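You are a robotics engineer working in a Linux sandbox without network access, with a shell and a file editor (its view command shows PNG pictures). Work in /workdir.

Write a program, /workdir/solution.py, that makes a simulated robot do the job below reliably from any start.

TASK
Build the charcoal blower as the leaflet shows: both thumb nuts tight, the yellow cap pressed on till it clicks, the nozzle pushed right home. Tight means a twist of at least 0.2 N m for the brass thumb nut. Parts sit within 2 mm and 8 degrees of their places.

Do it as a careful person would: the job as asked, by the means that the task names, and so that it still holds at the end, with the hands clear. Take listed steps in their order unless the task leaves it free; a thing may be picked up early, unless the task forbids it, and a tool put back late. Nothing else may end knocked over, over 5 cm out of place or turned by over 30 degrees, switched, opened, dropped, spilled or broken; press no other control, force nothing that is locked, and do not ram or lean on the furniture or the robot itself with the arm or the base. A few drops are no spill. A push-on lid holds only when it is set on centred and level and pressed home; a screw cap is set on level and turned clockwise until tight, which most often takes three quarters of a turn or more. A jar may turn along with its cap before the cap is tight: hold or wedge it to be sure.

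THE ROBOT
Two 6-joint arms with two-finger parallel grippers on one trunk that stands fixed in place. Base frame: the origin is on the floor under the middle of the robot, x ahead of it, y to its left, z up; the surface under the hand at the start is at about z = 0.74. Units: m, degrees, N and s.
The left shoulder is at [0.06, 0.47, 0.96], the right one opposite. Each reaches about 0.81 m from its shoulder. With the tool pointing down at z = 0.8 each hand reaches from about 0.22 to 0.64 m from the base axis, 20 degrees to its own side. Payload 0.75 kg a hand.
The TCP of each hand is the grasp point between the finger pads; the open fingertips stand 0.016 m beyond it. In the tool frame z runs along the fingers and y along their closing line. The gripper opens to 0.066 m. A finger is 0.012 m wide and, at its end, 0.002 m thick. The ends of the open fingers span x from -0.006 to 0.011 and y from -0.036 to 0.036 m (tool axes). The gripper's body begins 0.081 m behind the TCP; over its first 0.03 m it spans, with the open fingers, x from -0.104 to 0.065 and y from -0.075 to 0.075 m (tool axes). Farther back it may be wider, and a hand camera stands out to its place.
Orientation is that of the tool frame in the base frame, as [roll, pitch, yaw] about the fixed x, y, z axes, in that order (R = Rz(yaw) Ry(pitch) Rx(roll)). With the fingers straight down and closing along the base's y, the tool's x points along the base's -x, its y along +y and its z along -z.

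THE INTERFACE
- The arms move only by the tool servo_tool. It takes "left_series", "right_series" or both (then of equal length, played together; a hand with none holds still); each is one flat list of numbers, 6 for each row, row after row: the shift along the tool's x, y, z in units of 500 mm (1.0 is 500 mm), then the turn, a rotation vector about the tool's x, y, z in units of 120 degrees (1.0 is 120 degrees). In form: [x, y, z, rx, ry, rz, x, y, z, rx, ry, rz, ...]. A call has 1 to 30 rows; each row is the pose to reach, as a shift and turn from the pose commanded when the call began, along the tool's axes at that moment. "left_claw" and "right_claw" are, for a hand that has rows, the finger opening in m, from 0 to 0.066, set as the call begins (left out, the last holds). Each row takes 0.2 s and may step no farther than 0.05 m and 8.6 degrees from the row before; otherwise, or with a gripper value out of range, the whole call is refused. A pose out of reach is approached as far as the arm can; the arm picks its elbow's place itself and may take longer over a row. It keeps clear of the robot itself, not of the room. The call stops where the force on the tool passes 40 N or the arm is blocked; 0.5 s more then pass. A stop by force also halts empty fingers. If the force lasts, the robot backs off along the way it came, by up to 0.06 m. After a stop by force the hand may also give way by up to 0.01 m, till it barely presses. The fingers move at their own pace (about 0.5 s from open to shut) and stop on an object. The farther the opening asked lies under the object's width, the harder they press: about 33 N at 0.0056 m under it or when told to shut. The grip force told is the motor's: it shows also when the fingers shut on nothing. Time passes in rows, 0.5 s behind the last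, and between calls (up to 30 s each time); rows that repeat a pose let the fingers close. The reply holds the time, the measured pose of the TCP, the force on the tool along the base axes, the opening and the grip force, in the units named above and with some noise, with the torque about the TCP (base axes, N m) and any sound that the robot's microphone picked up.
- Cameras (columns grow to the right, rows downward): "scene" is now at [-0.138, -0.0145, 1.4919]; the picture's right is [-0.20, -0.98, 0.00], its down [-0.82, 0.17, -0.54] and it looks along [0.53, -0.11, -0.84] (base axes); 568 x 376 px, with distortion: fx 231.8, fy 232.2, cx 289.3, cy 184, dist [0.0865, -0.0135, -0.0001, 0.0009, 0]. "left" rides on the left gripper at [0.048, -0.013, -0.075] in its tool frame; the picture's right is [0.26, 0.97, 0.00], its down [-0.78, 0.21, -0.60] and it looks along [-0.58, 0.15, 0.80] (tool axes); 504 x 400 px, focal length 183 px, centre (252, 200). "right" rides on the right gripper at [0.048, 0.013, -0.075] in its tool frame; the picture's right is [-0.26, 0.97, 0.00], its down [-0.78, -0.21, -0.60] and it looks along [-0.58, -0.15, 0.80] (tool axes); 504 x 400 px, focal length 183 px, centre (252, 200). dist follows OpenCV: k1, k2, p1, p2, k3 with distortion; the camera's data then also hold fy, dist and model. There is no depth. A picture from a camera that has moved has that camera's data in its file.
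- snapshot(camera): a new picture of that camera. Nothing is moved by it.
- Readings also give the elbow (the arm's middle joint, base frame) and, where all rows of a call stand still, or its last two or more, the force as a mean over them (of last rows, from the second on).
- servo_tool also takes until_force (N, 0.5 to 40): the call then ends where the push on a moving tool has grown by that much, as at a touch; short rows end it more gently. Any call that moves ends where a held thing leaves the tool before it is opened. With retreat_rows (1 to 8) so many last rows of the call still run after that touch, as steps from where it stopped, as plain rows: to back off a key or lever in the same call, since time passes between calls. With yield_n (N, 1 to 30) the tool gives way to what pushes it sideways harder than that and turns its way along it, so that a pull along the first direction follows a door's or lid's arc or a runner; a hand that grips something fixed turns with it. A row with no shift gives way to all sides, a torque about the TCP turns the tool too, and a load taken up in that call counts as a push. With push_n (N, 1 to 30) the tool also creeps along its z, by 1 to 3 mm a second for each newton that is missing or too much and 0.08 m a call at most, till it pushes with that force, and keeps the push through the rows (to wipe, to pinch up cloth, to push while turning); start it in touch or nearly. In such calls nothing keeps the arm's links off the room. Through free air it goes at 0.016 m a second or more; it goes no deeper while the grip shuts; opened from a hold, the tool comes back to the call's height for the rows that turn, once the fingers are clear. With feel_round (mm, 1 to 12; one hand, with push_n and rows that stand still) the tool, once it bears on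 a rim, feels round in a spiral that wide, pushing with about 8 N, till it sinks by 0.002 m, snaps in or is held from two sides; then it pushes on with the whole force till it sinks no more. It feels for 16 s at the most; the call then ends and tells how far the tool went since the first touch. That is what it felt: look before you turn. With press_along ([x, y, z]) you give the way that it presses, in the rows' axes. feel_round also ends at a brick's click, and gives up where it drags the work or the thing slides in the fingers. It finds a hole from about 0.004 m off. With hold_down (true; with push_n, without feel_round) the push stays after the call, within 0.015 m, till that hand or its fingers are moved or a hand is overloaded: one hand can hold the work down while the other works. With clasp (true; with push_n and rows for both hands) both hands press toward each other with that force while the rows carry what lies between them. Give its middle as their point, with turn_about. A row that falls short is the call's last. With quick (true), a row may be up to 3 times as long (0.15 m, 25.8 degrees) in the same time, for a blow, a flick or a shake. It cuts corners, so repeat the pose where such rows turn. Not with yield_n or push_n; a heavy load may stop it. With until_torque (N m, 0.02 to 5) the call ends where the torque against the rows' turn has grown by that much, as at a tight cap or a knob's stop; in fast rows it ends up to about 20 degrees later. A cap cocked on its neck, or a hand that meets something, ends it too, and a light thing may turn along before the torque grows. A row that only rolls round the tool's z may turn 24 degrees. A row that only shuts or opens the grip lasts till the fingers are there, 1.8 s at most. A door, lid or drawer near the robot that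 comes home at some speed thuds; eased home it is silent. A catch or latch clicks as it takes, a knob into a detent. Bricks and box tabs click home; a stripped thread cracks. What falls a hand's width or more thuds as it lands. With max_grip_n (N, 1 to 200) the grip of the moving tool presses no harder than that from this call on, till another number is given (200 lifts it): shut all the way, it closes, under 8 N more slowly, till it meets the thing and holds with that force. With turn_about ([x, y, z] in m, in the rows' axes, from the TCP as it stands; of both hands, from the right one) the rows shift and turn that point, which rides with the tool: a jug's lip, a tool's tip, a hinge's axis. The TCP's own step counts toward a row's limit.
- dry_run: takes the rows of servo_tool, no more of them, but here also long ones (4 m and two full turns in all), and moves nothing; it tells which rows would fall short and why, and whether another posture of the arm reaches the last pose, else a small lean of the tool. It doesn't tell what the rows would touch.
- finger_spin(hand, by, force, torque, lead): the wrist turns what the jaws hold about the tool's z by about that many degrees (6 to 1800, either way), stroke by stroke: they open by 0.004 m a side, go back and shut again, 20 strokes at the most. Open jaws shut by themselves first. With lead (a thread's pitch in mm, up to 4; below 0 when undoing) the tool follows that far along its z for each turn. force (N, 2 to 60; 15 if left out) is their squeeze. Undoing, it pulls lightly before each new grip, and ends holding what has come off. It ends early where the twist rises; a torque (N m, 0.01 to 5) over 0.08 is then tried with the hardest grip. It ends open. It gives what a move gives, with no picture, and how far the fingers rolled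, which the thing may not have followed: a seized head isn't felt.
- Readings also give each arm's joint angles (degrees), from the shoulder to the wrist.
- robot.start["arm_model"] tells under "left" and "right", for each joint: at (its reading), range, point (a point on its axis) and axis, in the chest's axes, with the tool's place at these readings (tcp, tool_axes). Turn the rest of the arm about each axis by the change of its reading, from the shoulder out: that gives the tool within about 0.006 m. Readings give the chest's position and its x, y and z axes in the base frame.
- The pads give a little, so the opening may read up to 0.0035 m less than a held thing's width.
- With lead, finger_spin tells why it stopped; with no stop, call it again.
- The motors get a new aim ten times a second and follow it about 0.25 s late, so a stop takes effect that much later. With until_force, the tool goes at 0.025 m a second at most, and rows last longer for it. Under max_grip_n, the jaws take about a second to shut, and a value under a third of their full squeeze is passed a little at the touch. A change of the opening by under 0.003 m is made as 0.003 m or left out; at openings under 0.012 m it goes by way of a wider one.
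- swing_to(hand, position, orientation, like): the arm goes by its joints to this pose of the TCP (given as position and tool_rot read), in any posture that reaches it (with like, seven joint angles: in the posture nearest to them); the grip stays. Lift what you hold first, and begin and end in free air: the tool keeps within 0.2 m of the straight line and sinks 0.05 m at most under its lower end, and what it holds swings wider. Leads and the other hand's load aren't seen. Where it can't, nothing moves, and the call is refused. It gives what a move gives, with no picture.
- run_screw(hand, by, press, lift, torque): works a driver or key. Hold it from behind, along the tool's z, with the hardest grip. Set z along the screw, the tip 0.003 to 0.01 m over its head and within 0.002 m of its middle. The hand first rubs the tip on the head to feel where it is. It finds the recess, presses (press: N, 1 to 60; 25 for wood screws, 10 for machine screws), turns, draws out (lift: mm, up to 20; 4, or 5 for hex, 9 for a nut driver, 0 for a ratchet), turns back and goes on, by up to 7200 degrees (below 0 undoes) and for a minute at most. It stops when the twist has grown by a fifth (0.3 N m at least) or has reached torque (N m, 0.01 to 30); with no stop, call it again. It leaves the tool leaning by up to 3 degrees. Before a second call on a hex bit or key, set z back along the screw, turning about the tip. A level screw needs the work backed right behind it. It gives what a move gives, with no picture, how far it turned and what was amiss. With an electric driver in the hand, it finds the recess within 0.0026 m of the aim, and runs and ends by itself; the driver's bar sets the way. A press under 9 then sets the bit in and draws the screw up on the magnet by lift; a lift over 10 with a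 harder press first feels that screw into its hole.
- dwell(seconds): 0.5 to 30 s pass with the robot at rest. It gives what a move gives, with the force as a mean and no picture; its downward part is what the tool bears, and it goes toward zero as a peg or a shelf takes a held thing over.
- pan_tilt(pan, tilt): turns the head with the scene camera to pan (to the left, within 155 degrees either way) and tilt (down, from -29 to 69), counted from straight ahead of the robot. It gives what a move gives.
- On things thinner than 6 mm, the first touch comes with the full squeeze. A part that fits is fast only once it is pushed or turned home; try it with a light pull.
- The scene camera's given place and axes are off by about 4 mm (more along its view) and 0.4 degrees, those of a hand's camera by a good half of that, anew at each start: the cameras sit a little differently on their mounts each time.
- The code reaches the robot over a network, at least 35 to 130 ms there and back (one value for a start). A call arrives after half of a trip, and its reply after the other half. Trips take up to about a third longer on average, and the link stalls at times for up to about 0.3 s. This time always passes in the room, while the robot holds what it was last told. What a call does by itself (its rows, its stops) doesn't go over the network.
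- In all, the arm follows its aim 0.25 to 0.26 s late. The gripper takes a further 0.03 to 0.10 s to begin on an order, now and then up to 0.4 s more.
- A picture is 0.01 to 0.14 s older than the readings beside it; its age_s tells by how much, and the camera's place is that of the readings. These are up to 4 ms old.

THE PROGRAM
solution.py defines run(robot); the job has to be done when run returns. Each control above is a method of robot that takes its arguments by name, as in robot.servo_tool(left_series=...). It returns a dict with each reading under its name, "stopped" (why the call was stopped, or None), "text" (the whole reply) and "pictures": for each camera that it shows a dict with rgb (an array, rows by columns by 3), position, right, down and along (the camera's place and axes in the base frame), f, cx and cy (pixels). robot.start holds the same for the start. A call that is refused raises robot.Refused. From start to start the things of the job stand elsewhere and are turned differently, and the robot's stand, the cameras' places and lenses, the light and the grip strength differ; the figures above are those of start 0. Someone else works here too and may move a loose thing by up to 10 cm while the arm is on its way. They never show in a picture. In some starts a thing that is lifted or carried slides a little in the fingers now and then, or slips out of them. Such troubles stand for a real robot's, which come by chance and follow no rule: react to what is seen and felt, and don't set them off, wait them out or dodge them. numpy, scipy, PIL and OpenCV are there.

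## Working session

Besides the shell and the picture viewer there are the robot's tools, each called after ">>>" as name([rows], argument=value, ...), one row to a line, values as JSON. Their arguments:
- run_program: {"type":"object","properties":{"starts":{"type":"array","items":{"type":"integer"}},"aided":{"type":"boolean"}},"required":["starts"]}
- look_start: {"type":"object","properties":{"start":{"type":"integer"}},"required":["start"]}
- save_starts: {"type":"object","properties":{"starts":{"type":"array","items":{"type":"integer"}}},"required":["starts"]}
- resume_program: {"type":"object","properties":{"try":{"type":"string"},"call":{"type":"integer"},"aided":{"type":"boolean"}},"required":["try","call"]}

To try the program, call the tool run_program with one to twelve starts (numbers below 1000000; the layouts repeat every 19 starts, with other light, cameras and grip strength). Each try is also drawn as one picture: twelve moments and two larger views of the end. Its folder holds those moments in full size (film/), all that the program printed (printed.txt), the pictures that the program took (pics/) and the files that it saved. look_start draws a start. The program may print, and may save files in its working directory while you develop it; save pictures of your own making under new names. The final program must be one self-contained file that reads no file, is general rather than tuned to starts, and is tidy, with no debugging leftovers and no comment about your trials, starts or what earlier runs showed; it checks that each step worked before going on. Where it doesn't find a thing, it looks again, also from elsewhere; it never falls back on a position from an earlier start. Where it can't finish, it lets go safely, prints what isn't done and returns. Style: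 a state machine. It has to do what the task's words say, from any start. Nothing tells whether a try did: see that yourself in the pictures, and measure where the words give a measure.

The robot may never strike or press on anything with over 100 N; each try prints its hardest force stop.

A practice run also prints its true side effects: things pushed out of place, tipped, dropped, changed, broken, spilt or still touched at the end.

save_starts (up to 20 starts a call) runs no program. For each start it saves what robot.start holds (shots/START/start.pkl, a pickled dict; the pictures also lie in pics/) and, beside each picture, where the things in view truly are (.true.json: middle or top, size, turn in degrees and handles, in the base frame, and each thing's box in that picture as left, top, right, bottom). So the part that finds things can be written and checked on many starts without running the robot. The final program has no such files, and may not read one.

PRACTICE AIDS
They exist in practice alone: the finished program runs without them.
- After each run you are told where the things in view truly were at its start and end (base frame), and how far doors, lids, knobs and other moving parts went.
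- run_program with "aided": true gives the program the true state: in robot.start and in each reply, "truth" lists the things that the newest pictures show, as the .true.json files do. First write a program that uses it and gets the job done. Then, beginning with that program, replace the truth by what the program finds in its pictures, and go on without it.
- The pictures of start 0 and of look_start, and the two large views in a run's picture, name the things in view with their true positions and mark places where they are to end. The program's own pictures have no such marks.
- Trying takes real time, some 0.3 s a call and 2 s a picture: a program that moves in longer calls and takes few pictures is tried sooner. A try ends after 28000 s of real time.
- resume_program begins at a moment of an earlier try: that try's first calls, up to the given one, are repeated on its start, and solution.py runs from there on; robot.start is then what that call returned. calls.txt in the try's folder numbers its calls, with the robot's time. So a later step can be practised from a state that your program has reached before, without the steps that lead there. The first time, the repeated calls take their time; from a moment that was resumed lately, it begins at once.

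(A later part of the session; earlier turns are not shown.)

```bash
cd /workdir; cat src/50_sight.py
```

```text
# ---------------------------------------------------------------- seeing the parts

TABLE = 0.74
TABLE_DEPTH = (0.175, 0.80)
KIT_WIDTH = np.array([-0.53, 0.485])
FRESH = spread(np.array([15, 15, 0.2]), np.array([0.2, 0.2, 4]))
FRESHLY_TIPPED = spread(np.array([15, 15, 0.7]), np.array([2, 2, 7]))
FALLEN = spread(np.array([15, 15, 13]), np.array([12, 12, 18]))
NUDGE = spread(np.array([8, 8, 0]), np.array([0, 0, 7]))
SLIDE = spread(np.array([3, 0, 4]), np.array([0, 6, 0]))
PLAY = spread(np.array([0, 0, 3]), np.array([0, 0, 10]))


class Part(Node):
    """A part of the kit. One that has fallen or gone missing is astray: it may lie in any way."""

    def __init__(self, kind):
        super().__init__()
        self.kind, self.name, self.period, self.bar = kind, kind.name, kind.period, kind.bar
        self.shape, self.tints = kind.make_shape(), [list(TINTS).index(t) for t in kind.tints]
        corners = self.shape.corners
        self.middle = np.array([*self.shape.points[:, :2].mean(0), corners[:, 2].max() / 2])
        self.radius = float(np.linalg.norm(corners[:, :2] - self.middle[:2], axis=1).max())
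        self.surface = self.shape.surface()
        self.known, self.astray, self.match, self.hint, self.searches = False, False, None, None, 0

    @property
    def centre(self):
        return apply(self.world, self.middle)

    @property
    def lying(self):
        return self.known and self.parent is None

    @property
    def tipped(self):
        return self.lying and tilt_of(self.world) > 20

    @property
    def tilts(self):
        return (0,) + self.kind.tipped * self.astray

    def resting(self, tilt, spot, facing=0.0):
        """The part's pose when it lies tilted toward one side, counted from the table under a spot of it."""
        axes = turn("z", facing) @ turn("y", tilt) @ turn("z", -facing)
        return pose((*-(axes @ spot)[:2], -(self.shape.corners @ axes[2]).min()), axes)

    def lose(self, easing=0.03):
        """Seek the part anew, and ask a little less of its match."""
        self.known, self.astray, self.bar = False, True, max(self.bar - easing, self.kind.bar - 0.15)

    def footprint(self, place=None):
        return apply(self.world if place is None else place, self.shape.corners)[:, :2]

    def area(self, place, focal):
        """How many pixels the part would cover at this pose if nothing hid it."""
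        seen = apply(place, self.shape.corners)
        flat = seen[:, :2] / np.maximum(seen[:, 2:], 1e-3)
        low, size = flat.min(0), np.ptp(flat, axis=0)
        rays = np.c_[low + size * (np.mgrid[0:20, 0:20].reshape(2, -1).T + 0.5) / 20, np.ones(400)]
        return 1 + (~unhidden(rays * seen[:, 2].max(), [(self.shape, place, 0.0)])).mean() * size.prod() * focal ** 2


class Sight:
    """Keeps track of the parts, and of the arms' errors, by the hands' pictures."""

    def __init__(self, belief, arms):
        self.belief, self.arms = belief, arms
        self.parts = [belief.reset(Part(kind), spread(1, 1)) for kind in KIT]
        self.wood, self.looks, self.width = {}, {arm: 0 for arm in arms}, None

    def look(self, arm, picture):
        """Take in a picture: follow the known parts that it shows and seek those that are lost."""
        view = View(picture)
        view.camera, view.explained = arm.camera, np.zeros(view.rgb.shape[:2], bool)
        view.hands = [(fingers_shape(a.gap), a.tool) for a in self.arms]
        if self.looks[arm] < 3 and arm.gap > OPEN - 0.5 * MM:
            self.find_fingers(view, arm)
        self.looks[arm] += 1
        self.read_colours(view, arm)
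        for part in self.parts:
            part.match = self.follow(view, part) if part.known else None
        self.discover(view)
        for part in self.parts:
            if part.astray and not part.known:
                self.rummage(view, part)
        self.mark_out()
        return view

    def mark_out(self):
        """The kit is laid out round the case. What lies farther off belongs to other work."""
        if self.width is None and self.parts[0].known:
            self.width = self.parts[0].world[1, 3] + KIT_WIDTH
            for part in self.parts:
                part.known = part.known and self.width[0] < part.centre[1] < self.width[1]

    def screens(self, view, part=None):
        into = inverse(view.camera.world)
        screens = [(shape, into @ node.world, 1.2 * MM) for shape, node in view.hands]
        if part is None:
            return screens
        here = part.centre - view.camera.world[:3, 3]
        for other in self.parts:
            there = other.centre - view.camera.world[:3, 3]
            apart = norm(np.cross(here, there)) / norm(here)
            if other.known and other is not part and apart < 1.5 * (part.radius + other.radius) + 20 * MM:
                screens.append((other.shape, into @ other.world, 0.3 * MM))
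        return screens

    def find_fingers(self, view, arm):
        """The fingers' edges tell how the camera sits on its mount."""
        expected = inverse(arm.camera.local)
        doubt = self.belief.doubt(arm.tool, arm.camera) + np.diag(spread(0.4, 0.1) ** 2)
        size = np.sqrt(np.diag(doubt)[:3])
        guesses = [expected @ pose(size * (x, y, z)) for x in (-1, 1) for y in (-1, 1) for z in (-1, 1)]
        shape = fingers_shape(arm.gap)
        best = max((Match(view, shape, [], guess, expected, doubt, (8, 5, 3, 2, 1.5)) for guess in guesses),
                   key=lambda match: match.support)
        if best.support > 0.5:
            self.belief.update(arm.tool, arm.camera, best.step, doubt, best.doubt)

    def read_colours(self, view, arm):
        """Mark where the table may show, and give each pixel the tint that is nearest to it."""
        pixels = np.mgrid[0:view.size[1]:4, 0:view.size[0]:4][::-1].reshape(2, -1).T
        spots = self.on_table(view, pixels)
        free = unhidden(view.rays(pixels), [(s, p, 2.5 * MM) for s, p, _ in self.screens(view)])
        for axis, (low, high) in enumerate((TABLE_DEPTH, KIT_WIDTH if self.width is None else self.width)):
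            free &= (spots[:, axis] > low) & (spots[:, axis] < high)
        coarse = free.reshape(-1, math.ceil(view.size[0] / 4)).astype(np.uint8)
        view.table = cv2.resize(coarse, tuple(view.size), interpolation=cv2.INTER_NEAREST) > 0
        colours = view.colours[view.table][:, :2]
        woody = colours[(np.abs(colours - self.wood.get(arm, (0.16, -0.32))) < (0.13, 0.18)).all(1)]
        if len(woody) > 8000 or arm not in self.wood:
            self.wood[arm] = np.median(woody, 0) if len(woody) else np.array([0.16, -0.32])
        own = (view.colours[..., :2] - self.wood[arm]).astype(np.float32)
        view.tints = np.argmin([(own[..., 0] - a) ** 2 + 0.4 * (own[..., 1] - b) ** 2 for a, b in TINTS.values()], 0)
        light = np.median(view.colours[view.table][:, 2]) if view.table.any() else math.inf
        view.bare = view.table & (view.tints == 0) & (view.colours[..., 2] > light - 0.6)

    @staticmethod
    def on_table(view, pixels, height=0.0):
        camera = view.camera.world
        rays = view.rays(pixels) @ camera[:3, :3].T
        return camera[:3, 3] + rays * (TABLE + height - camera[2, 3]) / np.minimum(rays[..., 2:], -1e-6)

    def fit(self, view, part):
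        """The part's best match within what is doubted of its pose, or None if too little of it shows."""
        expected = inverse(view.camera.world) @ part.world
        middle = apply(expected, part.middle)
        if middle[2] < 0.03 or norm(middle) > 0.6:
            return None
        scale, screens = view.focal / middle[2], self.screens(view, part)
        size, outline = part.radius * scale, Outline(view, part.shape, expected, screens)
        if outline.extent < max(25.0, 1.5 * size):
            return None
        depth = expected[:3, :3].T @ middle * 0.25 / size
        doubt = self.belief.doubt(part, view.camera)
        doubt += np.diag(np.r_[np.ones(3) * 0.2 / scale, np.array([0.4, 0.4, 0.15]) / size] ** 2)
        doubt[:3, :3] += np.outer(depth, depth)
        reaches = (4, 3, 2, 1.5) if size > 25 else (2.5, 2, 1.5)
        best = max((Match(view, part.shape, screens, guess, expected, doubt, reaches)
                    for guess in [expected] + outline.likely_poses(doubt)),
                   key=lambda match: match.support - 0.003 * match.surprise ** 2)
        best.mask = silhouette(view, part.shape, best.place, screens)
        core = cv2.erode(best.mask, np.ones((3, 3))) > 0
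        best.colour = np.isin(view.tints[core], part.tints).sum() / (core.sum() + 1)
        best.share = best.mask.sum() / part.area(best.place, view.focal)
        best.good = best.support > max(0.3, 0.6 - 0.4 * best.colour) and best.surprise < 6
        best.premise = part.local, self.belief.cov.copy()
        return best

    def accept(self, view, part, match):
        part.local, self.belief.cov = match.premise
        self.belief.update(part, view.camera, match.step, match.prior, match.doubt)
        view.explained |= grown(match.mask, 3)
        return match

    def follow(self, view, part):
        """Correct a known part's pose. One that fits badly may have been nudged, have slid, or be gone."""
        match, held = self.fit(view, part), any(part.parent is arm.tool for arm in self.arms)
        if not match:
            return None
        premise = match.premise
        if held or (match.support < 0.6 or not match.good) and match.share > 0.4:
            if held:
                self.belief.loosen(part, SLIDE, axes=inverse(part.local) @ pose(PAD))
            else:
                self.belief.jog(part, NUDGE if part.lying else PLAY)
            moved = self.fit(view, part)
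            if moved.good and moved.support > (max(0.45, match.support + 0.12) if match.good else 0.45):
                match = moved
        if part.lying and match.share > 0.7:
            near = norm(match.place[:3, 3]) < 0.2
            if near and (part.period or part.astray) and part.name != "case":
                match = self.best_turn(view, part, match)
            gone = match.support < 0.35 and view.bare[match.mask > 0].mean() > 0.6
            if gone or near and match.support < part.bar - 0.07:
                part.lose()
        part.local, self.belief.cov = premise
        return self.accept(view, part, match) if match.good and part.known else None

    def best_turn(self, view, part, match):
        """From near by, tell apart the ways of lying that look much the same from afar."""
        for other in self.lay(view, part, apply(view.camera.world @ match.place, part.middle), 4, part.tilts):
            if other.good and other.evidence > match.evidence + 0.025 * match.outline.extent:
                match = other
        return match

    def discover(self, view):
        """Give each patch of colour that no part explains to the lost part that fits it best.
        Where that isn't well enough, the patch is only noted as a place to look at."""
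        for tint in sorted({part.tints[0] for part in self.parts if not part.known}):
            lost = [part for part in self.parts if not part.known and part.tints[0] == tint]
            for patch in patches(view, tint, cut_too=any(part.searches for part in lost)):
                trials = []
                for part in (part for part in lost if not part.known):
                    last = part.local
                    trials += self.try_patch(view, part, patch)
                    part.local = last
                if trials:
                    (sure, _), part, match = max(trials, key=first)
                    if sure:
                        self.welcome(view, part, match)
                    elif match.support > part.bar - 0.2:
                        part.hint = view.camera.world @ match.place

    def welcome(self, view, part, match):
        part.known, part.match, part.searches, part.hint = True, self.accept(view, part, match), 0, None

    def try_patch(self, view, part, patch):
        """The ways in which the part explains the patch, as ((sure, merit), part, match)."""
        spot = self.on_table(view, np.argwhere(patch).mean(0)[::-1], part.middle[2] / 2)
        guess = inverse(view.camera.world) @ level(*(spot - part.middle)[:2], TABLE)
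        size = part.radius * view.focal / apply(guess, part.middle)[2]
        laden, trials = any(other.parent is part for other in self.parts), []
        fills = patch.sum() / part.area(guess, view.focal)
        if size < min(6.5, 0.6 * part.radius / MM) or not (0.1 if laden else 0.2) < fills < 2:
            return trials
        reach = round(3 + (0.6 if laden else 0.35) * size)
        for match in self.lay(view, part, spot, reach, part.tilts if size > 10 else (0,)):
            inner, outer = grown(match.mask, 2), grown(match.mask, 4)
            covered = (patch & inner).sum() / patch.sum()
            alone = laden or match.share > 0.75 and (view.tints[outer & ~inner] == 0).mean() > 0.4
            if alone and covered > 0.9 and match.colour > 0.5:
                trials.append(((match.support > part.bar, match.support * covered * (1 + match.colour)), part, match))
        return trials

    def rummage(self, view, part):
        """Seek a part that may lean on another or lie on top of it."""
        last, matches = part.local, []
        others = [other.footprint() for other in self.parts if other is not part and other.world[2, 3] > TABLE / 2]
        for spot in self.hiding_places(view, part):
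            part.local = level(*spot, yaw_of(last)) @ part.resting(0, part.middle)
            if min(gap_between(other, part.footprint()) for other in others) < 0.02:
                self.belief.jog(part, FALLEN, keep=0.0)
                matches += filter(None, [self.fit(view, part)])
        for match in sorted(matches, key=lambda match: -match.support * match.colour)[:4]:
            part.local = view.camera.world @ match.place
            self.belief.jog(part, FALLEN / 3, keep=0.0)
            matches += filter(None, [self.fit(view, part)])
        part.local = last
        for match in sorted(matches, key=lambda match: -match.support):
            if match.support > part.bar and self.may_lie(view, part, match):
                return self.welcome(view, part, match)

    def hiding_places(self, view, part):
        """Spots in near view where a fallen part may be: round its last place, and at patches of its colour."""
        heights, into = (0.012, 0.04, 0.068), inverse(view.camera.world)
        spots = [(*(part.centre[:2] + (x, y)), TABLE + z)
                 for x, y, z in itertools.product((-0.04, 0, 0.04), (-0.04, 0, 0.04), heights)]
        for patch, z in itertools.product(patches(view, part.tints[0], cut_too=False), heights):
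            x, y, _ = self.on_table(view, np.argwhere(patch).mean(0)[::-1], z + part.middle[2] / 2)
            if 0.2 < patch.sum() / part.area(into @ level(x, y, TABLE + z), view.focal) < 2:
                spots.append((x, y, TABLE + z))
        return [spot for spot, seen in zip(spots, apply(into, spots))
                if norm(seen) < 0.3 and (np.abs(view.project(seen) - view.centre) < view.centre - 30).all()]

    def may_lie(self, view, part, match):
        """Whether the match shows enough of the part's colour, above the table and apart from all others."""
        place = view.camera.world @ match.place
        apart = min(norm(apply(place, part.middle) - other.centre) for other in self.parts if other.known)
        lowest = apply(place, part.shape.corners)[:, 2].min()
        return match.share > 0.6 and match.colour > 0.6 and apart > 0.012 and lowest > TABLE - 5 * MM

    def lay(self, view, part, spot, reach, tilts):
        """Set the part afresh on the table, within reach pixels of a spot and turned in the few ways
        that lay it best on edges. Yields its match for each."""
        into, screens = inverse(view.camera.world), self.screens(view)
        middle = apply(into, (*spot[:2], TABLE + part.middle[2]))
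        blur = float(np.clip(round(part.radius * view.focal / middle[2] / 40), 1, 3))
        for tilt in tilts:
            rest, scored = part.resting(tilt, part.middle), []
            for yaw in range(0, 360, 10) if tilt % 180 else range(0, part.period or 1, 3 if part.period < 360 else 5):
                outline = Outline(view, part.shape, into @ level(*spot[:2], TABLE, yaw) @ rest, screens)
                score, shift = outline.best_shift(blur, reach)
                x, y, _ = self.on_table(view, view.project(middle) + shift, part.middle[2])
                scored.append((score, level(x, y, TABLE, yaw) @ rest))
            peaks = [entry for k, entry in enumerate(scored)
                     if entry[0] >= max(scored[k - 1][0], scored[(k + 1) % len(scored)][0])]
            for _, part.local in sorted(peaks, key=first, reverse=True)[:3]:
                self.belief.jog(part, FRESHLY_TIPPED if tilt % 180 else FRESH, keep=0.0)
                if match := self.fit(view, part):
                    yield match


def grown(mask, pixels):
    return cv2.dilate(mask.astype(np.uint8), np.ones((2 * pixels + 1, 2 * pixels + 1))) > 0


def patches(view, tint, cut_too):
    """The unexplained patches of a tint on the table, the largest first; then, if asked, their pieces between edges."""
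    areas = [(view.tints == tint) & view.table]
    if cut_too:
        areas.append(areas[0] & (np.max(view.edge_maps(0), 0) < 0.5))
    for area in areas:
        area = cv2.morphologyEx((area & ~view.explained).astype(np.uint8), cv2.MORPH_OPEN, np.ones((3, 3)))
        count, labels, stats, _ = cv2.connectedComponentsWithStats(area)
        for k in sorted(range(1, count), key=lambda k: -stats[k, cv2.CC_STAT_AREA]):
            patch = (labels == k) & ~view.explained
            rim = grown(patch, 3) & ~patch
            if patch.any() and view.table[rim].mean() > 0.65 and (view.tints[rim] == 0).mean() > 0.1:
                yield patch
```

```bash
cd /workdir; cat src/60_plan.py src/70_hands.py
```

```text
# ---------------------------------------------------------------- choosing grips and places

APPROACH = 0.07
LEANS = (0, 12, 22, 30, 38, 45, 52)
RIGHTING_LEANS = range(-150, 151, 15)
ANY_WAY = range(0, 360, 15)
ROBOT_FRONT = [(0.155, y, z) for y in np.arange(-0.6, 0.6, 0.02) for z in (0.80, 0.825, 0.85, 0.872)]


def either_way(*facings):
    return [facing + half for facing in facings for half in (0, 180)]


class Handle(NamedTuple):
    """Where a part is gripped, in mm: the spot between the pads, its width, and the ways the hand may face.
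    A rough one serves only to move the part on the table."""
    spot: tuple
    width: float
    facings: list
    play: float = 14
    rough: bool = False


HANDLES = {
    "case": [Handle((*polar(57.5, a), 27), 5, either_way(a + 90), 16)
             for a in (35, 55, 75, 95, 115, 168, 178, 188, 262, 275)]
    + [Handle((82.2, y, 22), 7.3, either_way(90), 14, True) for y in (-38, 38)],
    "bush": [Handle((0, 0, 5.3), 16, ANY_WAY)],
    "fan": [Handle((0, 0, 34), 22.8, ANY_WAY)],
    "plate": [Handle((*TALL_AXLE, 8.5), 14, ANY_WAY), Handle((*SHORT_AXLE, 11), 7.9, ANY_WAY, 18, True)],
    "nut": [Handle((0, 0, 8.5), 25.4, ANY_WAY)],
    "cream gear": [Handle((0, 0, 14), 22.8, ANY_WAY)],
    "red gear": [Handle((0, 0, 14), 16.2, either_way(0, 90)),
                 Handle((0, 0, 14), 16.2, either_way(-25, 25, 65, 115), 22, True)],
    "crank": [Handle((0, 0, 4.8), 31.8, either_way(-20, 0, 20)), Handle((55.2, 0, 20), 18, ANY_WAY, 14, True)],
    "cap": [Handle((0, 0, 7), 22.2, ANY_WAY)],
    "nozzle": [Handle((38, 0, 17), 35, either_way(0), 18)]
    + [Handle((x, 0, 29), 35, either_way(-38, -20, 20, 38), 31, True) for x in (18, 40)],
}


class Grip:
    """One way for an arm to hold a part; tool is the tool's pose in the part's frame."""

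    def __init__(self, arm, part, handle, facing, lean):
        self.arm, self.part, self.facing, self.lean = arm, part, facing, lean
        self.spot, self.width = np.array(handle.spot) * MM, handle.width * MM
        self.opening, self.rough = min(OPEN, self.width + handle.play * MM), handle.rough
        self.least, self.round = max(self.width - 5 * MM, self.width / 2), handle.facings is ANY_WAY
        self.tool = pose(self.spot, pointing_down(facing, lean)) @ pose(-PAD)

    def askew(self, place):
        """By how much the hand faces away from straight out from its shoulder."""
        return wrap(yaw_of(place) + self.facing - heading(apply(place, self.spot) - self.arm.shoulder))

    def turned(self, place, degrees):
        """The part's pose, turned about the gripped spot."""
        return place @ pose(self.spot, turn("z", degrees)) @ pose(-self.spot)


def at_height(tool, height):
    return shifted(tool, (height - tool[2, 3]) * UP)


def backed_off(tool, distance):
    return tool @ pose((0, 0, -distance))


DIRECTIONS = np.array([polar(1, a) for a in range(0, 360, 10)]).T


def gap_between(first, second):
    """The gap between the convex outlines of two sets of points on the table."""
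    return float(((second @ DIRECTIONS).min(0) - (first @ DIRECTIONS).max(0)).max())


class Planner:
    PARKING = [(x, y) for x in np.arange(0.27, 0.56, 0.02) for y in np.arange(-0.44, 0.40, 0.02)]

    def __init__(self, arms, parts):
        self.arms, self.parts = arms, parts
        self.span, self.mishaps = (-0.2, 0.2), []

    def obstacles(self, left_out=None):
        """Points on the robot and on all parts that stand in the room, but for one and what is mounted on it."""
        moving = [arm.tool for arm in self.arms] + [left_out]
        return np.vstack([ROBOT_FRONT] + [apply(part.world, part.surface) for part in self.parts
                                          if part.known and not any(link in moving for link in part.chain())])

    @staticmethod
    def clearance(tool, opening, points):
        local = apply(inverse(tool), points)
        return hand_shape(round(opening, 3)).distance(local[(np.abs(local[:, :2]) < 0.14).all(1)])

    def cost(self, grip, place, points):
        """How awkward the grip is with its part at this place; infinite if it can't be had.
        Poses that have led to a mishap count as more awkward, so that another one gets its turn."""
        tool = place @ grip.tool
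        q = grip.arm.joints_for(tool)
        if not within_reach(q, np.array([5, 0.7, 2, 8, 10, 8])) or abs(grip.askew(place)) > 140:
            return math.inf
        if not within_reach(grip.arm.joints_for(backed_off(tool, APPROACH)), 1):
            return math.inf
        own = self.clearance(tool, grip.opening, apply(place, grip.part.surface))
        room = min(self.clearance(backed_off(tool, d), grip.opening, points) for d in (0, APPROACH / 2, APPROACH))
        lowest = apply(tool, hand_shape(grip.opening).corners)[:, 2].min()
        if own < 0 or room < 1 * MM or lowest < TABLE - 1.5 * MM:
            return math.inf
        strain = (q[3] / 60) ** 2 + (q[5] / 90) ** 2 + max(0, 45 - q[2]) / 6 + max(0, q[1] - 60) / 3
        strain += max(0, abs(grip.askew(place)) - 100) / 10 + max(0, 30 - q[4]) / 6
        for arm, there in self.mishaps:
            apart = twist_between(tool, there)
            strain += 2 * (arm is grip.arm and norm(apart[:3]) < 0.08 and norm(apart[3:]) < 0.35)
        return abs(grip.lean) / 15 + 2 * grip.rough + strain + max(0, 12 - room / MM) / 2

    def grips(self, part, places, leans, rough=True):
        """The grips that can hold the part at one of the places, as (cost, grip, place), the best first."""
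        points, handles, rated = self.obstacles(part), HANDLES[part.name], []
        if part.tipped:
            handles, leans = [h._replace(facings=list(h.facings), rough=True) for h in handles], RIGHTING_LEANS
        if part.name == "case":
            points = np.vstack([points] + [apply(places[0] @ inverse(part.world) @ other.world, other.surface)
                                           for other in self.parts if part in other.chain()[1:]])
        for grip in (Grip(arm, part, handle, facing, lean) for arm in self.arms for handle in handles
                     for facing in handle.facings for lean in leans if rough or not handle.rough):
            cost, place = min(((self.cost(grip, place, points), place) for place in places), key=first)
            if cost < math.inf:
                rated.append((cost, grip, place))
        return sorted(rated, key=first)

    def best_of(self, rated, place, points):
        """Of these grips, the one that also serves best at another place, with the summed cost."""
        best = math.inf, None, None
        for cost, grip, goal in rated:
            if cost < best[0]:
                best = min(best, (cost + self.cost(grip, place, points), grip, goal), key=first)
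        return best

    def drawing(self, part, goal):
        """The best grip to slide the part to the goal: one on the side that leads; or None."""
        way = heading(goal[:3, 3] - part.world[:3, 3]) - yaw_of(part.world)
        rated = [(cost + abs(wrap(heading(grip.spot) - way)) / 10, grip, place)
                 for cost, grip, place in self.grips(part, [part.world], LEANS)]
        return self.best_of(rated, goal, self.obstacles(part))[1]

    def parking(self, part, keep_free, onward=None):
        """A grip and a free place for the part, where one of the onward grips can take it; or None.
        A tipped part is set down as upright as the hand can lean, and falls the rest of the way."""
        points = self.obstacles(part)
        others = [other.footprint() for other in self.parts if other.lying and other is not part]
        across = np.vstack(others + [part.footprint()])[:, 1]
        self.span = min(self.span[0], across.min()), max(self.span[1], across.max())
        takers = {grip.arm for _, grip, _ in onward} if onward else self.arms
        firsts = {arm: (0, arm.held) for arm in self.arms if arm.held}
        for cost, grip, _ in [] if firsts else self.grips(part, [part.world], LEANS):
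            firsts.setdefault((grip.arm, grip.lean), (cost, grip))
        offers = []
        for cost, grip in firsts.values():
            start = apply(part.world, grip.spot)[:2]
            for spot in self.PARKING:
                reach = min(norm(spot - arm.shoulder[:2]) for arm in takers)
                if 0.3 < reach < 0.535:
                    worth = cost + 8 * norm(spot - start) + 25 * max(0, reach - 0.49)
                    offers += [(worth + abs(askew) / 40, grip, spot, askew) for askew in (0, -40, 40, -80, 80)]
        best = math.inf, None
        for worth, grip, spot, askew in sorted(offers, key=first):
            if worth > best[0] - 0.5:
                break
            yaw = heading(spot - grip.arm.shoulder[:2]) + askew - grip.facing
            tilt = grip.lean - np.clip(grip.lean, -35, max(LEANS))
            place = level(*spot, TABLE, yaw) @ part.resting(tilt, grip.spot, grip.facing)
            footprint = part.footprint(place)
            low, high = footprint.min(0), footprint.max(0)
            if low[0] < 0.24 or low[1] < self.span[0] or high[1] > self.span[1] or abs(tilt) > 100:
                continue
            room = min(gap_between(footprint, other) for other in others + keep_free)
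            total = worth + self.cost(grip, place, points) + max(0, 0.04 - room) * 100 if room > 0.02 else math.inf
            if total < best[0] and onward:
                total += (self.best_of(onward, place, points)[0] - onward[0][0]) / 2
            best = min(best, (total, (grip, place)), key=first)
        return best[1]

    def viewpoint(self, spot, distance, aside):
        """An arm, and a free pose from which its hand points at a spot from about this distance; or None."""
        points, arms = self.obstacles(), sorted(self.arms, key=lambda arm: norm(arm.shoulder - spot))
        for more, arm, lean in itertools.product((0, 0.03, 0.07), arms, LEANS):
            tool = backed_off(pose(spot, pointing_down(heading(spot - arm.shoulder) + aside, lean)), distance + more)
            if within_reach(arm.joints_for(tool), 8) and self.clearance(tool, OPEN, points) > 0.025:
                return arm, tool
        return None

    def passing_height(self, arm, start, end):
        """The lowest height at which the hand, with what it holds, passes from over start to over end."""
        points, shape = self.obstacles(), None
        height = max(start[2, 3], end[2, 3])
        if arm.held:
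            shape = Shape().hull(apply(arm.held.part.local, arm.held.part.shape.corners) / MM)
        while height < TABLE + 0.2:
            ends = [at_height(tool, height) for tool in (start, end)]
            count = 2 + round(norm(ends[1][:3, 3] - ends[0][:3, 3]) / 0.02 + norm(twist_between(*ends)[3:]) / 0.3)
            path = [sweep(arm.side, *ends, k / count) for k in range(1, count)]
            if all(self.clearance(tool, arm.gap, points) > 0.015
                   and not (shape and shape.distance(apply(inverse(tool), points)) < 0.015) for tool in path):
                break
            height += 0.015
        return height

# ---------------------------------------------------------------- handling the parts

class Hands:
    """Looking, taking, carrying and putting down."""

    def __init__(self, robot):
        self.belief = Belief()
        self.rig = Rig(robot, self.belief)
        self.sight = Sight(self.belief, self.rig.arms)
        self.parts = self.sight.parts
        self.planner = Planner(self.rig.arms, self.parts)

    def look(self, arm):
        self.sight.look(arm, self.rig.call("snapshot", camera=arm.side)["pictures"][arm.side])

    def look_at(self, part, place, aside):
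        """Look from near by at a place where the part may be."""
        spot = (*apply(place, part.middle)[:2], TABLE + part.middle[2])
        if view := self.planner.viewpoint(np.array(spot), 0.1 + part.middle[2], aside):
            self.travel(*view, claw=OPEN)
            self.look(view[0])

    @staticmethod
    def over_table(arm, inward, reach, height, lean=0.0):
        bearing = -math.copysign(inward, arm.shoulder[1])
        return pose((*(arm.shoulder[:2] + polar(reach, bearing)), TABLE + height), pointing_down(bearing, lean))

    def home(self, arm):
        return self.over_table(arm, 0, 0.28, 0.22)

    def rest(self, arm):
        if norm(arm.pose[:3, 3] - self.home(arm)[:3, 3]) > 0.05:
            self.travel(arm, self.home(arm), claw=OPEN, alone=False)
            arm.anchor()

    def travel(self, arm, target, claw=None, alone=True):
        """Rise, pass over the parts, and come down to the target."""
        if alone:
            self.rest(self.rig.other(arm))
        here = arm.pose
        height = self.planner.passing_height(arm, here, target)
        arm.go(at_height(here, height), at_height(target, height), target, pace=0.025 if arm.held else 0.045, claw=claw)

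    def reach(self, grip):
        """Bring the open fingers round the part, looking again on the way down."""
        arm, part = grip.arm, grip.part
        planned = part.world

        def target():
            yaw = yaw_of(part.world) - yaw_of(planned)
            return grip.turned(part.world, (0 if grip.round else wrap(yaw, part.period or 360)) - yaw) @ grip.tool

        self.travel(arm, backed_off(target(), APPROACH), claw=OPEN)
        self.belief.jog(part, spread(np.array([2, 2, 0]), np.array([0, 0, 3])))
        for distance, claw in ((0.03, grip.opening), (0.0, None)):
            self.look(arm)
            if not part.match:
                part.known = not part.lying and part.known
                raise Setback(f"the {part.name} doesn't show where it was")
            change = twist_between(planned @ grip.tool, target())
            if norm(change[:3]) > 0.02 or norm(change[3:]) > 0.35:
                raise Setback(f"the {part.name} lies elsewhere")
            if self.planner.clearance(target(), grip.opening, self.planner.obstacles(part)) < -1 * MM:
                raise Setback(f"something lies in the way to the {part.name}")
            arm.go(backed_off(target(), distance + 3 * MM), pace=0.012, claw=claw)
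            arm.settle(backed_off(target(), distance), PAD, within=1.0 * MM)
            if norm(twist_between(arm.pose, backed_off(target(), distance))[:3]) > 8 * MM:
                raise Setback(f"the hand doesn't get to the {part.name}")

    def take(self, grip):
        arm, part = grip.arm, grip.part
        self.reach(grip)
        arm.grip(0.0)
        if not grip.least < arm.gap < max(grip.width + 3 * MM, grip.rough * grip.opening):
            part.known = False
            raise Setback(f"the fingers missed the {part.name}")
        arm.held = grip
        self.belief.attach(part, arm.tool)
        part.local = shifted(part.local, (0, -apply(part.local, grip.spot)[1], 0))
        self.belief.loosen(part, spread(np.array([1.0, 1.0, 0.4]), np.array([1.0, 1.0, 12 if grip.rough else 3])))

    def lift(self, grip):
        self.take(grip)
        grip.arm.go(shifted(grip.arm.pose, 0.015 * UP), pace=0.008)

    @staticmethod
    def tool_for(arm, place):
        """The tool's pose that brings the held part to this place."""
        return place @ inverse(arm.held.part.local)

    def let_go(self, arm):
        """Open the fingers, leave the part on the table under them, and look where it stands."""
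        grip, part, arm.held = arm.held, arm.held.part, None
        dropped = arm.gap < grip.least or tilt_of(part.world) > 20
        self.belief.attach(part, None)
        part.local = level(*part.world[:2, 3], TABLE, yaw_of(part.world))
        self.belief.reset(part, spread(np.array([5, 5, 0.2]), np.array([0.2, 0.2, 5])))
        if dropped:
            part.lose(easing=0)
        arm.grip(grip.opening)
        arm.go(backed_off(arm.pose, 0.05), pace=0.015)
        self.look(arm)

    def put_down(self, grip, place):
        arm = grip.arm
        self.travel(arm, shifted(place @ grip.tool, 0.02 * UP))
        self.look(arm)
        if tilt_of(place) < 1:
            place = grip.turned(place, yaw_of(grip.part.world) - yaw_of(place))
        arm.go(self.tool_for(arm, shifted(place, 4 * MM * UP)), pace=0.012)
        arm.go(self.tool_for(arm, shifted(place, -1.5 * MM * UP)), pace=0.003)
        self.let_go(arm)

    def move(self, grip, place):
        self.lift(grip)
        self.put_down(grip, place)

    def draw(self, grip, place):
        """Slide a part over the table."""
        arm = grip.arm
        self.take(grip)
        start, end = arm.pose, at_height(place @ grip.tool, arm.pose[2, 3])
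        with arm.in_touch():
            arm.go(*(moved_by(start, twist_between(start, end) * k / 8) for k in range(1, 9)), pace=0.015)
            for _ in range(4):
                if norm(twist_between(arm.pose, end)[:3]) > 4 * MM:
                    arm.lean_on(end)
        self.let_go(arm)
```

```bash
cd /workdir; cat src/80_job.py
```

```text
# ---------------------------------------------------------------- the job

WORK_PLACE = level(0.31, -0.01, TABLE, 6)
SHAKEN = spread(np.array([1, 1, 0]), np.array([0, 0, 1]))
HOVER, PECK, SEATED = 4 * MM, 8 * MM, 2 * MM
TIGHT, STROKE, ROLL_PAD = 0.2, 250, np.array([1.5, 0.0, 12.0]) * MM
TOUR = ((10, 0.24, 10), (55, 0.28, 10), (55, 0.42, 15), (30, 0.42, 15), (5, 0.40, 15), (10, 0.52, 25), (35, 0.53, 25))


class Step(NamedTuple):
    """A part goes on its base, to a seat (mm and degrees). Coming along its way, it meets its pin so far (rise)
    before the seat. Some parts are then made fast, by the state named."""
    part: str
    base: str
    seat: tuple
    rise: float
    fasten: str = ""
    way: tuple = (0, 0, 1)
    leans: tuple = (0,)

    def place(self, distance=0.0):
        return level(*np.array(self.seat[:3]) * MM + distance * np.array(self.way), self.seat[3])


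STEPS = (Step("bush", "case", (0, 0, 4.8, 0), 54.7 * MM),
         Step("fan", "case", (0, 0, 14.8, -90), 44.7 * MM),
         Step("plate", "case", (0, 0, 40.3, 0), 15.6 * MM),
         Step("nut", "case", (*STUDS[0], 43.8, 0), 12.1 * MM, "screw"),
         Step("nut", "case", (*STUDS[1], 43.8, 0), 12.1 * MM, "screw"),
         Step("cream gear", "plate", (*SHORT_AXLE, 6, -90), 21.7 * MM),
         Step("red gear", "plate", (*TALL_AXLE, 17.6, -90), 32.0 * MM),
         Step("crank", "red gear", (0, 0, 9.2, 0), 11.6 * MM),
         Step("cap", "plate", (*TALL_AXLE, 39.8, 0), 9.8 * MM, "press"),
         Step("nozzle", "case", (-40, -84.8, 2, -90), 25.3 * MM, "push_home", (0, -1, 0), (12, 22, 30)))


class Job(Hands):
    """The state machine: each state is a method that gives the next state's name."""

    PATIENCE = 80

    def __init__(self, robot):
        super().__init__(robot)
        self.case, self.state = self.named("case")[0], "begin"
        self.done, self.effort, self.misses = 0, 0, 0
        self.grip, self.seat, self.fast, self.idle_twist = None, None, False, 0.1

    def run(self):
        while self.state:
            self.advance()

    def advance(self):
        self.effort += 1
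        state = self.state if self.effort <= self.PATIENCE else "finish"
        try:
            self.state = getattr(self, state)()
        except Exception as trouble:
            print(f"Setback in {state}: {trouble}.")
            self.state = None if state == "finish" else "recover"

    # What the step at hand is about

    def named(self, name):
        return [part for part in self.parts if part.name == name]

    @property
    def step(self):
        return STEPS[self.done]

    @property
    def base(self):
        return self.named(self.step.base)[0]

    def wanted(self):
        """The part for this step. Of the nuts, the left one goes first, to the left stud."""
        return max((part for part in self.named(self.step.part) if part.lying), key=lambda p: p.centre[1], default=None)

    def missing(self):
        """The lost parts that are worth a search now."""
        needed = ["case"] + [self.step.part] * (not self.wanted())
        return [part for part in self.parts if not part.known and (part.name in needed or part.searches < 2)]

    def work_zone(self):
        """The outlines that have to stay free for the case and the nozzle."""
        places, nozzle = (self.case.world, WORK_PLACE), self.named("nozzle")[0]
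        final = places[0] if self.case_in_place() else WORK_PLACE
        return [np.vstack([self.case.footprint(place) for place in (places[0], final)]),
                np.vstack([nozzle.footprint(final @ STEPS[-1].place(distance)) for distance in (0, 0.05)])]

    def case_in_place(self):
        miss, leeway = twist_between(WORK_PLACE, self.case.world), 1.7 if self.done else 1.0
        return norm(miss[:2]) < 0.025 * leeway and abs(miss[5]) < math.radians(14) * leeway

    def in_the_way(self):
        spared, zone = (self.case, self.wanted() if self.case_in_place() else None), self.work_zone()
        return [part for part in self.parts if part.lying and part not in spared
                and min(gap_between(outline, part.footprint()) for outline in zone) < 0.015]

    def blower_shows(self):
        """Whether the last picture showed the case or what the earlier steps have put on it."""
        return any(part.match for part in self.parts if self.case in part.chain() and part is not self.grip.part)

    def goal(self, distance):
        """The tool's pose with the held part so far from its seat. A level way is entered from above."""
        step, arm = self.step, self.grip.arm
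        lift = max(0.0, distance - step.rise - HOVER) * (1 - step.way[2])
        place = self.base.world @ shifted(self.seat, distance * np.array(step.way) + lift * UP)
        tool = self.tool_for(arm, place)
        if not self.grip.part.period:
            tool = self.tool_for(arm, place @ level(0, 0, 0, yaw_of(place @ self.grip.tool) - yaw_of(tool)))
        return tool

    def offset(self):
        """How far the part is from its seat: along its way, and off it."""
        offset = (inverse(self.base.world) @ self.grip.part.world)[:3, 3] - self.seat[:3, 3]
        return float(offset @ self.step.way), norm(np.cross(offset, self.step.way))

    def leave(self, distance):
        """Let go of the held part, which now rests on its base so far from its seat."""
        step, part, arm = self.step, self.grip.part, self.grip.arm
        self.belief.attach(part, self.base)
        turned = wrap(yaw_of(part.local) - step.seat[3], part.period or 360)
        part.local = step.place(distance) @ level(0, 0, 0, turned)
        self.belief.reset(part, spread(0.3 + np.array(step.way) ** 2, np.array([1.0, 1.0, 4])))
        self.belief.loosen(self.case, SHAKEN)
        arm.held, self.fast = None, not step.fasten
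        arm.grip(self.grip.opening)

    def park(self, part, onward=None):
        """Move the part to a free place; if it can't be got at, move one of its neighbours instead."""
        plan = self.planner.parking(part, self.work_zone(), onward)
        return self.move(*plan) if plan else self.make_room(part)

    def make_room(self, part):
        around = (part.footprint()[:, None] + 0.05 * DIRECTIONS.T).reshape(-1, 2)
        gaps = [(gap_between(around, other.footprint()), other) for other in self.parts
                if other.lying and other not in (part, self.case)]
        for gap, other in sorted(gaps, key=first):
            if gap < 0.02 and (plan := self.planner.parking(other, self.work_zone() + [around])):
                return self.move(*plan)
        self.effort += self.PATIENCE // 4
        part.known = part is self.case
        raise Setback(f"the {part.name} can't be got at")

    # States: finding the parts and making room

    def begin(self):
        for arm in self.rig.arms:
            self.sight.look(arm, self.rig.robot.start["pictures"][arm.side])
        for arm in self.rig.arms:
            arm.swing(arm.aim(arm.joints_for(self.home(arm))))
        return "search"

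    def take_stock(self):
        if self.done == len(STEPS):
            return "finish"
        if self.grip and self.grip.part.parent is self.base:
            return "check"
        if self.missing():
            return "search"
        if self.in_the_way():
            return "clear_way"
        return "fetch" if self.case_in_place() else "draw_case"

    def search(self):
        """Look over the table, first where the missing parts were, and each time from other places."""
        missing = self.missing()
        rounds = max((part.searches for part in missing), default=0)
        if rounds >= 4:
            return "finish"
        aside, height = ((0, 0.16), (12, 0.135), (-6, 0.19), (6, 0.135))[rounds]
        for part in missing:
            for place in (part.world, part.hint):
                if not part.known and place is not None and place[2, 3] > TABLE / 2:
                    self.look_at(part, place, 5 * aside)
        last = missing[0].centre if missing else np.zeros(3)
        for arm in sorted(self.rig.arms, key=lambda arm: norm(arm.shoulder - last)):
            views = [self.over_table(arm, inward + aside, reach, height, lean) for inward, reach, lean in TOUR]
            for view in sorted(views, key=lambda view: norm(apply(view, (0, 0, height)) - last)):
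                if self.done + self.effort > 2 and not self.missing():
                    return "take_stock"
                self.travel(arm, view, claw=OPEN)
                self.look(arm)
        for part in self.missing():
            part.searches += 1
            part.lose()
        return "take_stock"

    def clear_way(self):
        self.park(min(self.in_the_way(), key=lambda part: part.centre[0]))
        return "take_stock"

    def draw_case(self):
        """Slide the case to where both hands can work on it from straight above."""
        grip = self.planner.drawing(self.case, WORK_PLACE)
        if grip:
            self.draw(grip, WORK_PLACE)
        else:
            self.make_room(self.case)
        return "take_stock"

    # States: mounting a part

    def fetch(self):
        part, step = self.wanted(), self.step
        if part.tipped:
            self.park(part)
            return "take_stock"
        seats = [self.base.world @ step.place() @ level(0, 0, 0, yaw) for yaw in range(0, 360, part.period or 15)]
        onward = self.planner.grips(part, seats, step.leans, rough=False)
        if not onward:
            return "draw_case"
        _, grip, place = self.planner.best_of(onward, part.world, self.planner.obstacles(part))
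        if not grip:
            self.park(part, onward)
            return "take_stock"
        self.grip, self.seat, self.misses = grip, inverse(self.base.world) @ place, 0
        self.lift(grip)
        return "line_up"

    def line_up(self):
        """Hold the part just before its pin, by what the camera sees of both."""
        arm, part, rise = self.grip.arm, self.grip.part, self.step.rise
        self.travel(arm, self.goal(rise + 0.025))
        self.belief.loosen(part, spread(0.5, 1.0))
        self.look(arm)
        if not part.match:
            raise Setback(f"the {part.name} doesn't show in the fingers")
        if not self.blower_shows():
            self.case.known = False
            raise Setback("the case doesn't show where it was")
        arm.go(self.goal(rise + 2 * HOVER), pace=0.008)
        for looks in range(5):
            self.look(arm)
            if looks > 1 and self.offset()[1] < 0.6 * MM:
                break
            arm.settle(self.goal(rise + HOVER), part.local[:3, 3])
        return "enter"

    def enter(self):
        """Move the part onto its pin; if it lands on the pin's end instead, line it up anew."""
        arm, step = self.grip.arm, self.step
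        self.rig.heard = ""
        arm.go(self.goal(step.rise - PECK), pace=0.002)
        self.look(arm)
        if self.offset()[0] > step.rise - 3 * MM:
            arm.go(self.goal(step.rise + HOVER), pace=0.004)
            self.belief.loosen(self.case, SHAKEN)
            self.misses += 1
            if self.misses > 2:
                raise Setback(f"the {step.part} doesn't go on")
            return "line_up"
        if step.fasten in ("screw", "press"):
            self.leave(self.offset()[0])
            return "check"
        return "slide_on"

    def slide_on(self):
        """Move the part on to its seat, a little at a time. Where it sticks, ease it and turn it to and fro."""
        arm, part, seat = self.grip.arm, self.grip.part, self.seat
        twists = [0.0] + [degrees * 12 * MM / part.radius for degrees in (8, -8, 16, -16)]
        while twists:
            distance = self.offset()[0]
            arm.go(self.goal(max(distance - PECK, -SEATED)), pace=0.003)
            if distance < PECK - SEATED or self.offset()[0] > distance - 3 * MM:
                self.look(arm)
                if self.offset()[0] < 0.75 * SEATED:
                    self.leave(0.0)
                    return "check"
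                if self.offset()[0] > distance - 3 * MM:
                    self.seat = seat @ level(0, 0, 0, twists.pop(0))
                    arm.go(self.goal(self.offset()[0] + 1.5 * MM), pace=0.003)
        if self.offset()[0] > 2 * SEATED:
            raise Setback(f"the {part.name} sticks before its seat")
        self.leave(self.offset()[0])
        return "check"

    def check(self):
        """Look at the part on its base, from up to three sides, before making it fast or going on."""
        arm, part, step = self.grip.arm, self.grip.part, self.step
        arm.go(backed_off(arm.pose, 0.05), pace=0.015)
        self.look(arm)
        for aside in (-25, 25):
            if not (part.match and self.blower_shows()):
                axes = pointing_down(heading(part.centre - arm.shoulder) + aside)
                self.travel(arm, pose(part.centre + 0.075 * UP, axes) @ pose((0.015, 0, 0)), claw=OPEN)
                self.look(arm)
        distance, off = self.offset()
        if not part.match or off > 1.5 * SEATED or distance > (step.rise if step.fasten else SEATED):
            self.belief.attach(part, None)
            if not part.match:
                part.lose(easing=0)
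            raise Setback(f"the {part.name} isn't in its place")
        if not self.fast or distance > SEATED:
            return step.fasten
        self.done, self.effort, self.grip = self.done + 1, 0, None
        return "take_stock"

    # States: making a part fast

    def regrip_nut(self):
        """Wind the open hand back, centre it on the nut, and shut it."""
        arm, nut = self.grip.arm, self.grip.part

        def target():
            return pose(apply(nut.world, (0, 0, 7.5 * MM)), pointing_down(yaw_of(arm.pose))) @ pose(-ROLL_PAD)

        arm.grip(self.grip.opening)
        if norm(target()[:3, 3] - arm.pose[:3, 3]) > 0.01:
            arm.go(shifted(target(), 0.025 * UP), shifted(target(), 2 * MM * UP), pace=0.012)
        arm.anchor()
        arm.roll(-STROKE / 2 - arm.q[5])
        self.belief.loosen(nut, spread(np.array([0, 0, 0.6]), 0))
        self.belief.loosen(self.case, SHAKEN)
        self.look(arm)
        arm.settle(target(), ROLL_PAD, within=1.0 * MM)
        arm.grip(0.0)
        if not self.grip.least < arm.gap < self.grip.width + 3 * MM:
            raise Setback("the fingers missed the nut")

    def screw(self):
        """Run the nut down in strokes, till the twist rises over what the wrist needs by itself."""
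        arm, running = self.grip.arm, []
        for _ in range(14):
            self.regrip_nut()
            stopped = arm.roll(STROKE, pace=10, until_torque=0.15)
            if stopped or running and arm.twist > self.idle_twist + 0.1:
                return "tighten"
            running.append(arm.twist)
            self.idle_twist = np.median(running + [0.1])
        raise Setback("the nut doesn't run down")

    def tighten(self):
        """Turn the nut on by little steps till it has borne well over the twist asked; grip anew if the pads slip."""
        arm, borne = self.grip.arm, 0.0
        for margin in (1.5, 1.5, 1.3, 1.15):
            self.regrip_nut()
            gap = arm.gap
            for _ in range(20):
                arm.roll(4, pace=2)
                twist = arm.twist - self.idle_twist
                borne = max(borne, twist)
                if twist > 1.75 * TIGHT or arm.gap < gap - 1.5 * MM:
                    break
            if borne > margin * TIGHT:
                self.fast = True
                arm.grip(self.grip.opening)
                return "check"
        return "screw"

    def clicked(self):
        return "snap" in self.rig.heard or "click" in self.rig.heard

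    def press(self):
        """Press on the cap with the shut fingertips, ever harder, till it clicks."""
        arm, cap = self.grip.arm, self.grip.part
        target = pose(apply(cap.world, (0, 0, 15 * MM)), arm.pose[:3, :3]) @ pose(-FINGERTIPS)
        arm.go(shifted(target, 0.02 * UP), claw=0.0, pace=0.012)
        arm.go(shifted(target, HOVER * UP), pace=0.008)
        arm.settle(shifted(target, SEATED * UP), FINGERTIPS, within=1.0 * MM)
        with arm.in_touch():
            for force in range(2, 30, 3):
                arm.push(target, FINGERTIPS, -force * UP)
                if self.clicked():
                    break
        if not self.clicked():
            raise Setback("the cap hasn't clicked")
        cap.local, self.fast = self.step.place(), True
        self.belief.reset(cap, spread(0.3, 1.0))
        arm.go(backed_off(arm.pose, 0.01), claw=OPEN, pace=0.008)
        return "check"

    def push_home(self):
        """Take the nozzle as it has settled, and push it up against the case."""
        arm, nozzle = self.grip.arm, self.grip.part
        self.reach(self.grip)
        arm.grip(0.0)
        if not self.grip.least < arm.gap < self.grip.width + 3 * MM:
            raise Setback("the fingers missed the nozzle")
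        way = self.case.world[:3, :3] @ self.step.way
        with arm.in_touch():
            arm.go(shifted(arm.pose, -way * (max(self.offset()[0], 0) + HOVER)), pace=0.002)
            arm.grip(self.grip.opening)
        self.belief.loosen(self.case, 2 * SHAKEN)
        self.belief.loosen(nozzle, spread(np.array([1.5, 0, 0]), 0))
        self.fast = True
        return "check"

    # States: when something has gone wrong, and at the end

    def recover(self):
        """Free the hand that moved last. What it still holds is set aside; what it has lost is sought."""
        arm = self.rig.moved
        self.planner.mishaps.append((arm, arm.pose))
        grip, mounting = arm.held, arm.held and arm.held is self.grip
        on_pin = mounting and self.offset()[0] < self.step.rise + 2 * HOVER and self.offset()[1] < HOVER
        if not grip:
            arm.grip(arm.gap + 0.012)
            arm.go(at_height(arm.pose, min(arm.pose[2, 3] + 0.05, TABLE + 0.2)), pace=0.015)
            self.look(arm)
        elif arm.gap > grip.least and grip.part is not self.case:
            if on_pin:
                arm.go(self.goal(self.step.rise + 2 * HOVER), pace=0.004)
            plan = self.planner.parking(grip.part, self.work_zone())
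            if not plan:
                return "finish"
            self.put_down(*plan)
        elif on_pin:
            self.leave(0.0)
        else:
            self.let_go(arm)
        return "take_stock"

    def finish(self):
        """Put down what is held, take both hands clear, and tell how far the job has got."""
        for arm in sorted(self.rig.arms, key=lambda arm: arm is not self.rig.moved):
            with contextlib.suppress(Setback):
                if arm.held:
                    self.rig.moved = arm
                    self.recover()
            with contextlib.suppress(Setback):
                if arm.held:
                    self.let_go(arm)
            with contextlib.suppress(Setback):
                self.rest(arm)
        left = [step.part for step in STEPS[self.done:]]
        print(f"Not done: the {', the '.join(left)}." if left else "The blower is built.")
        return None


def run(robot):
    Job(robot).run()
```

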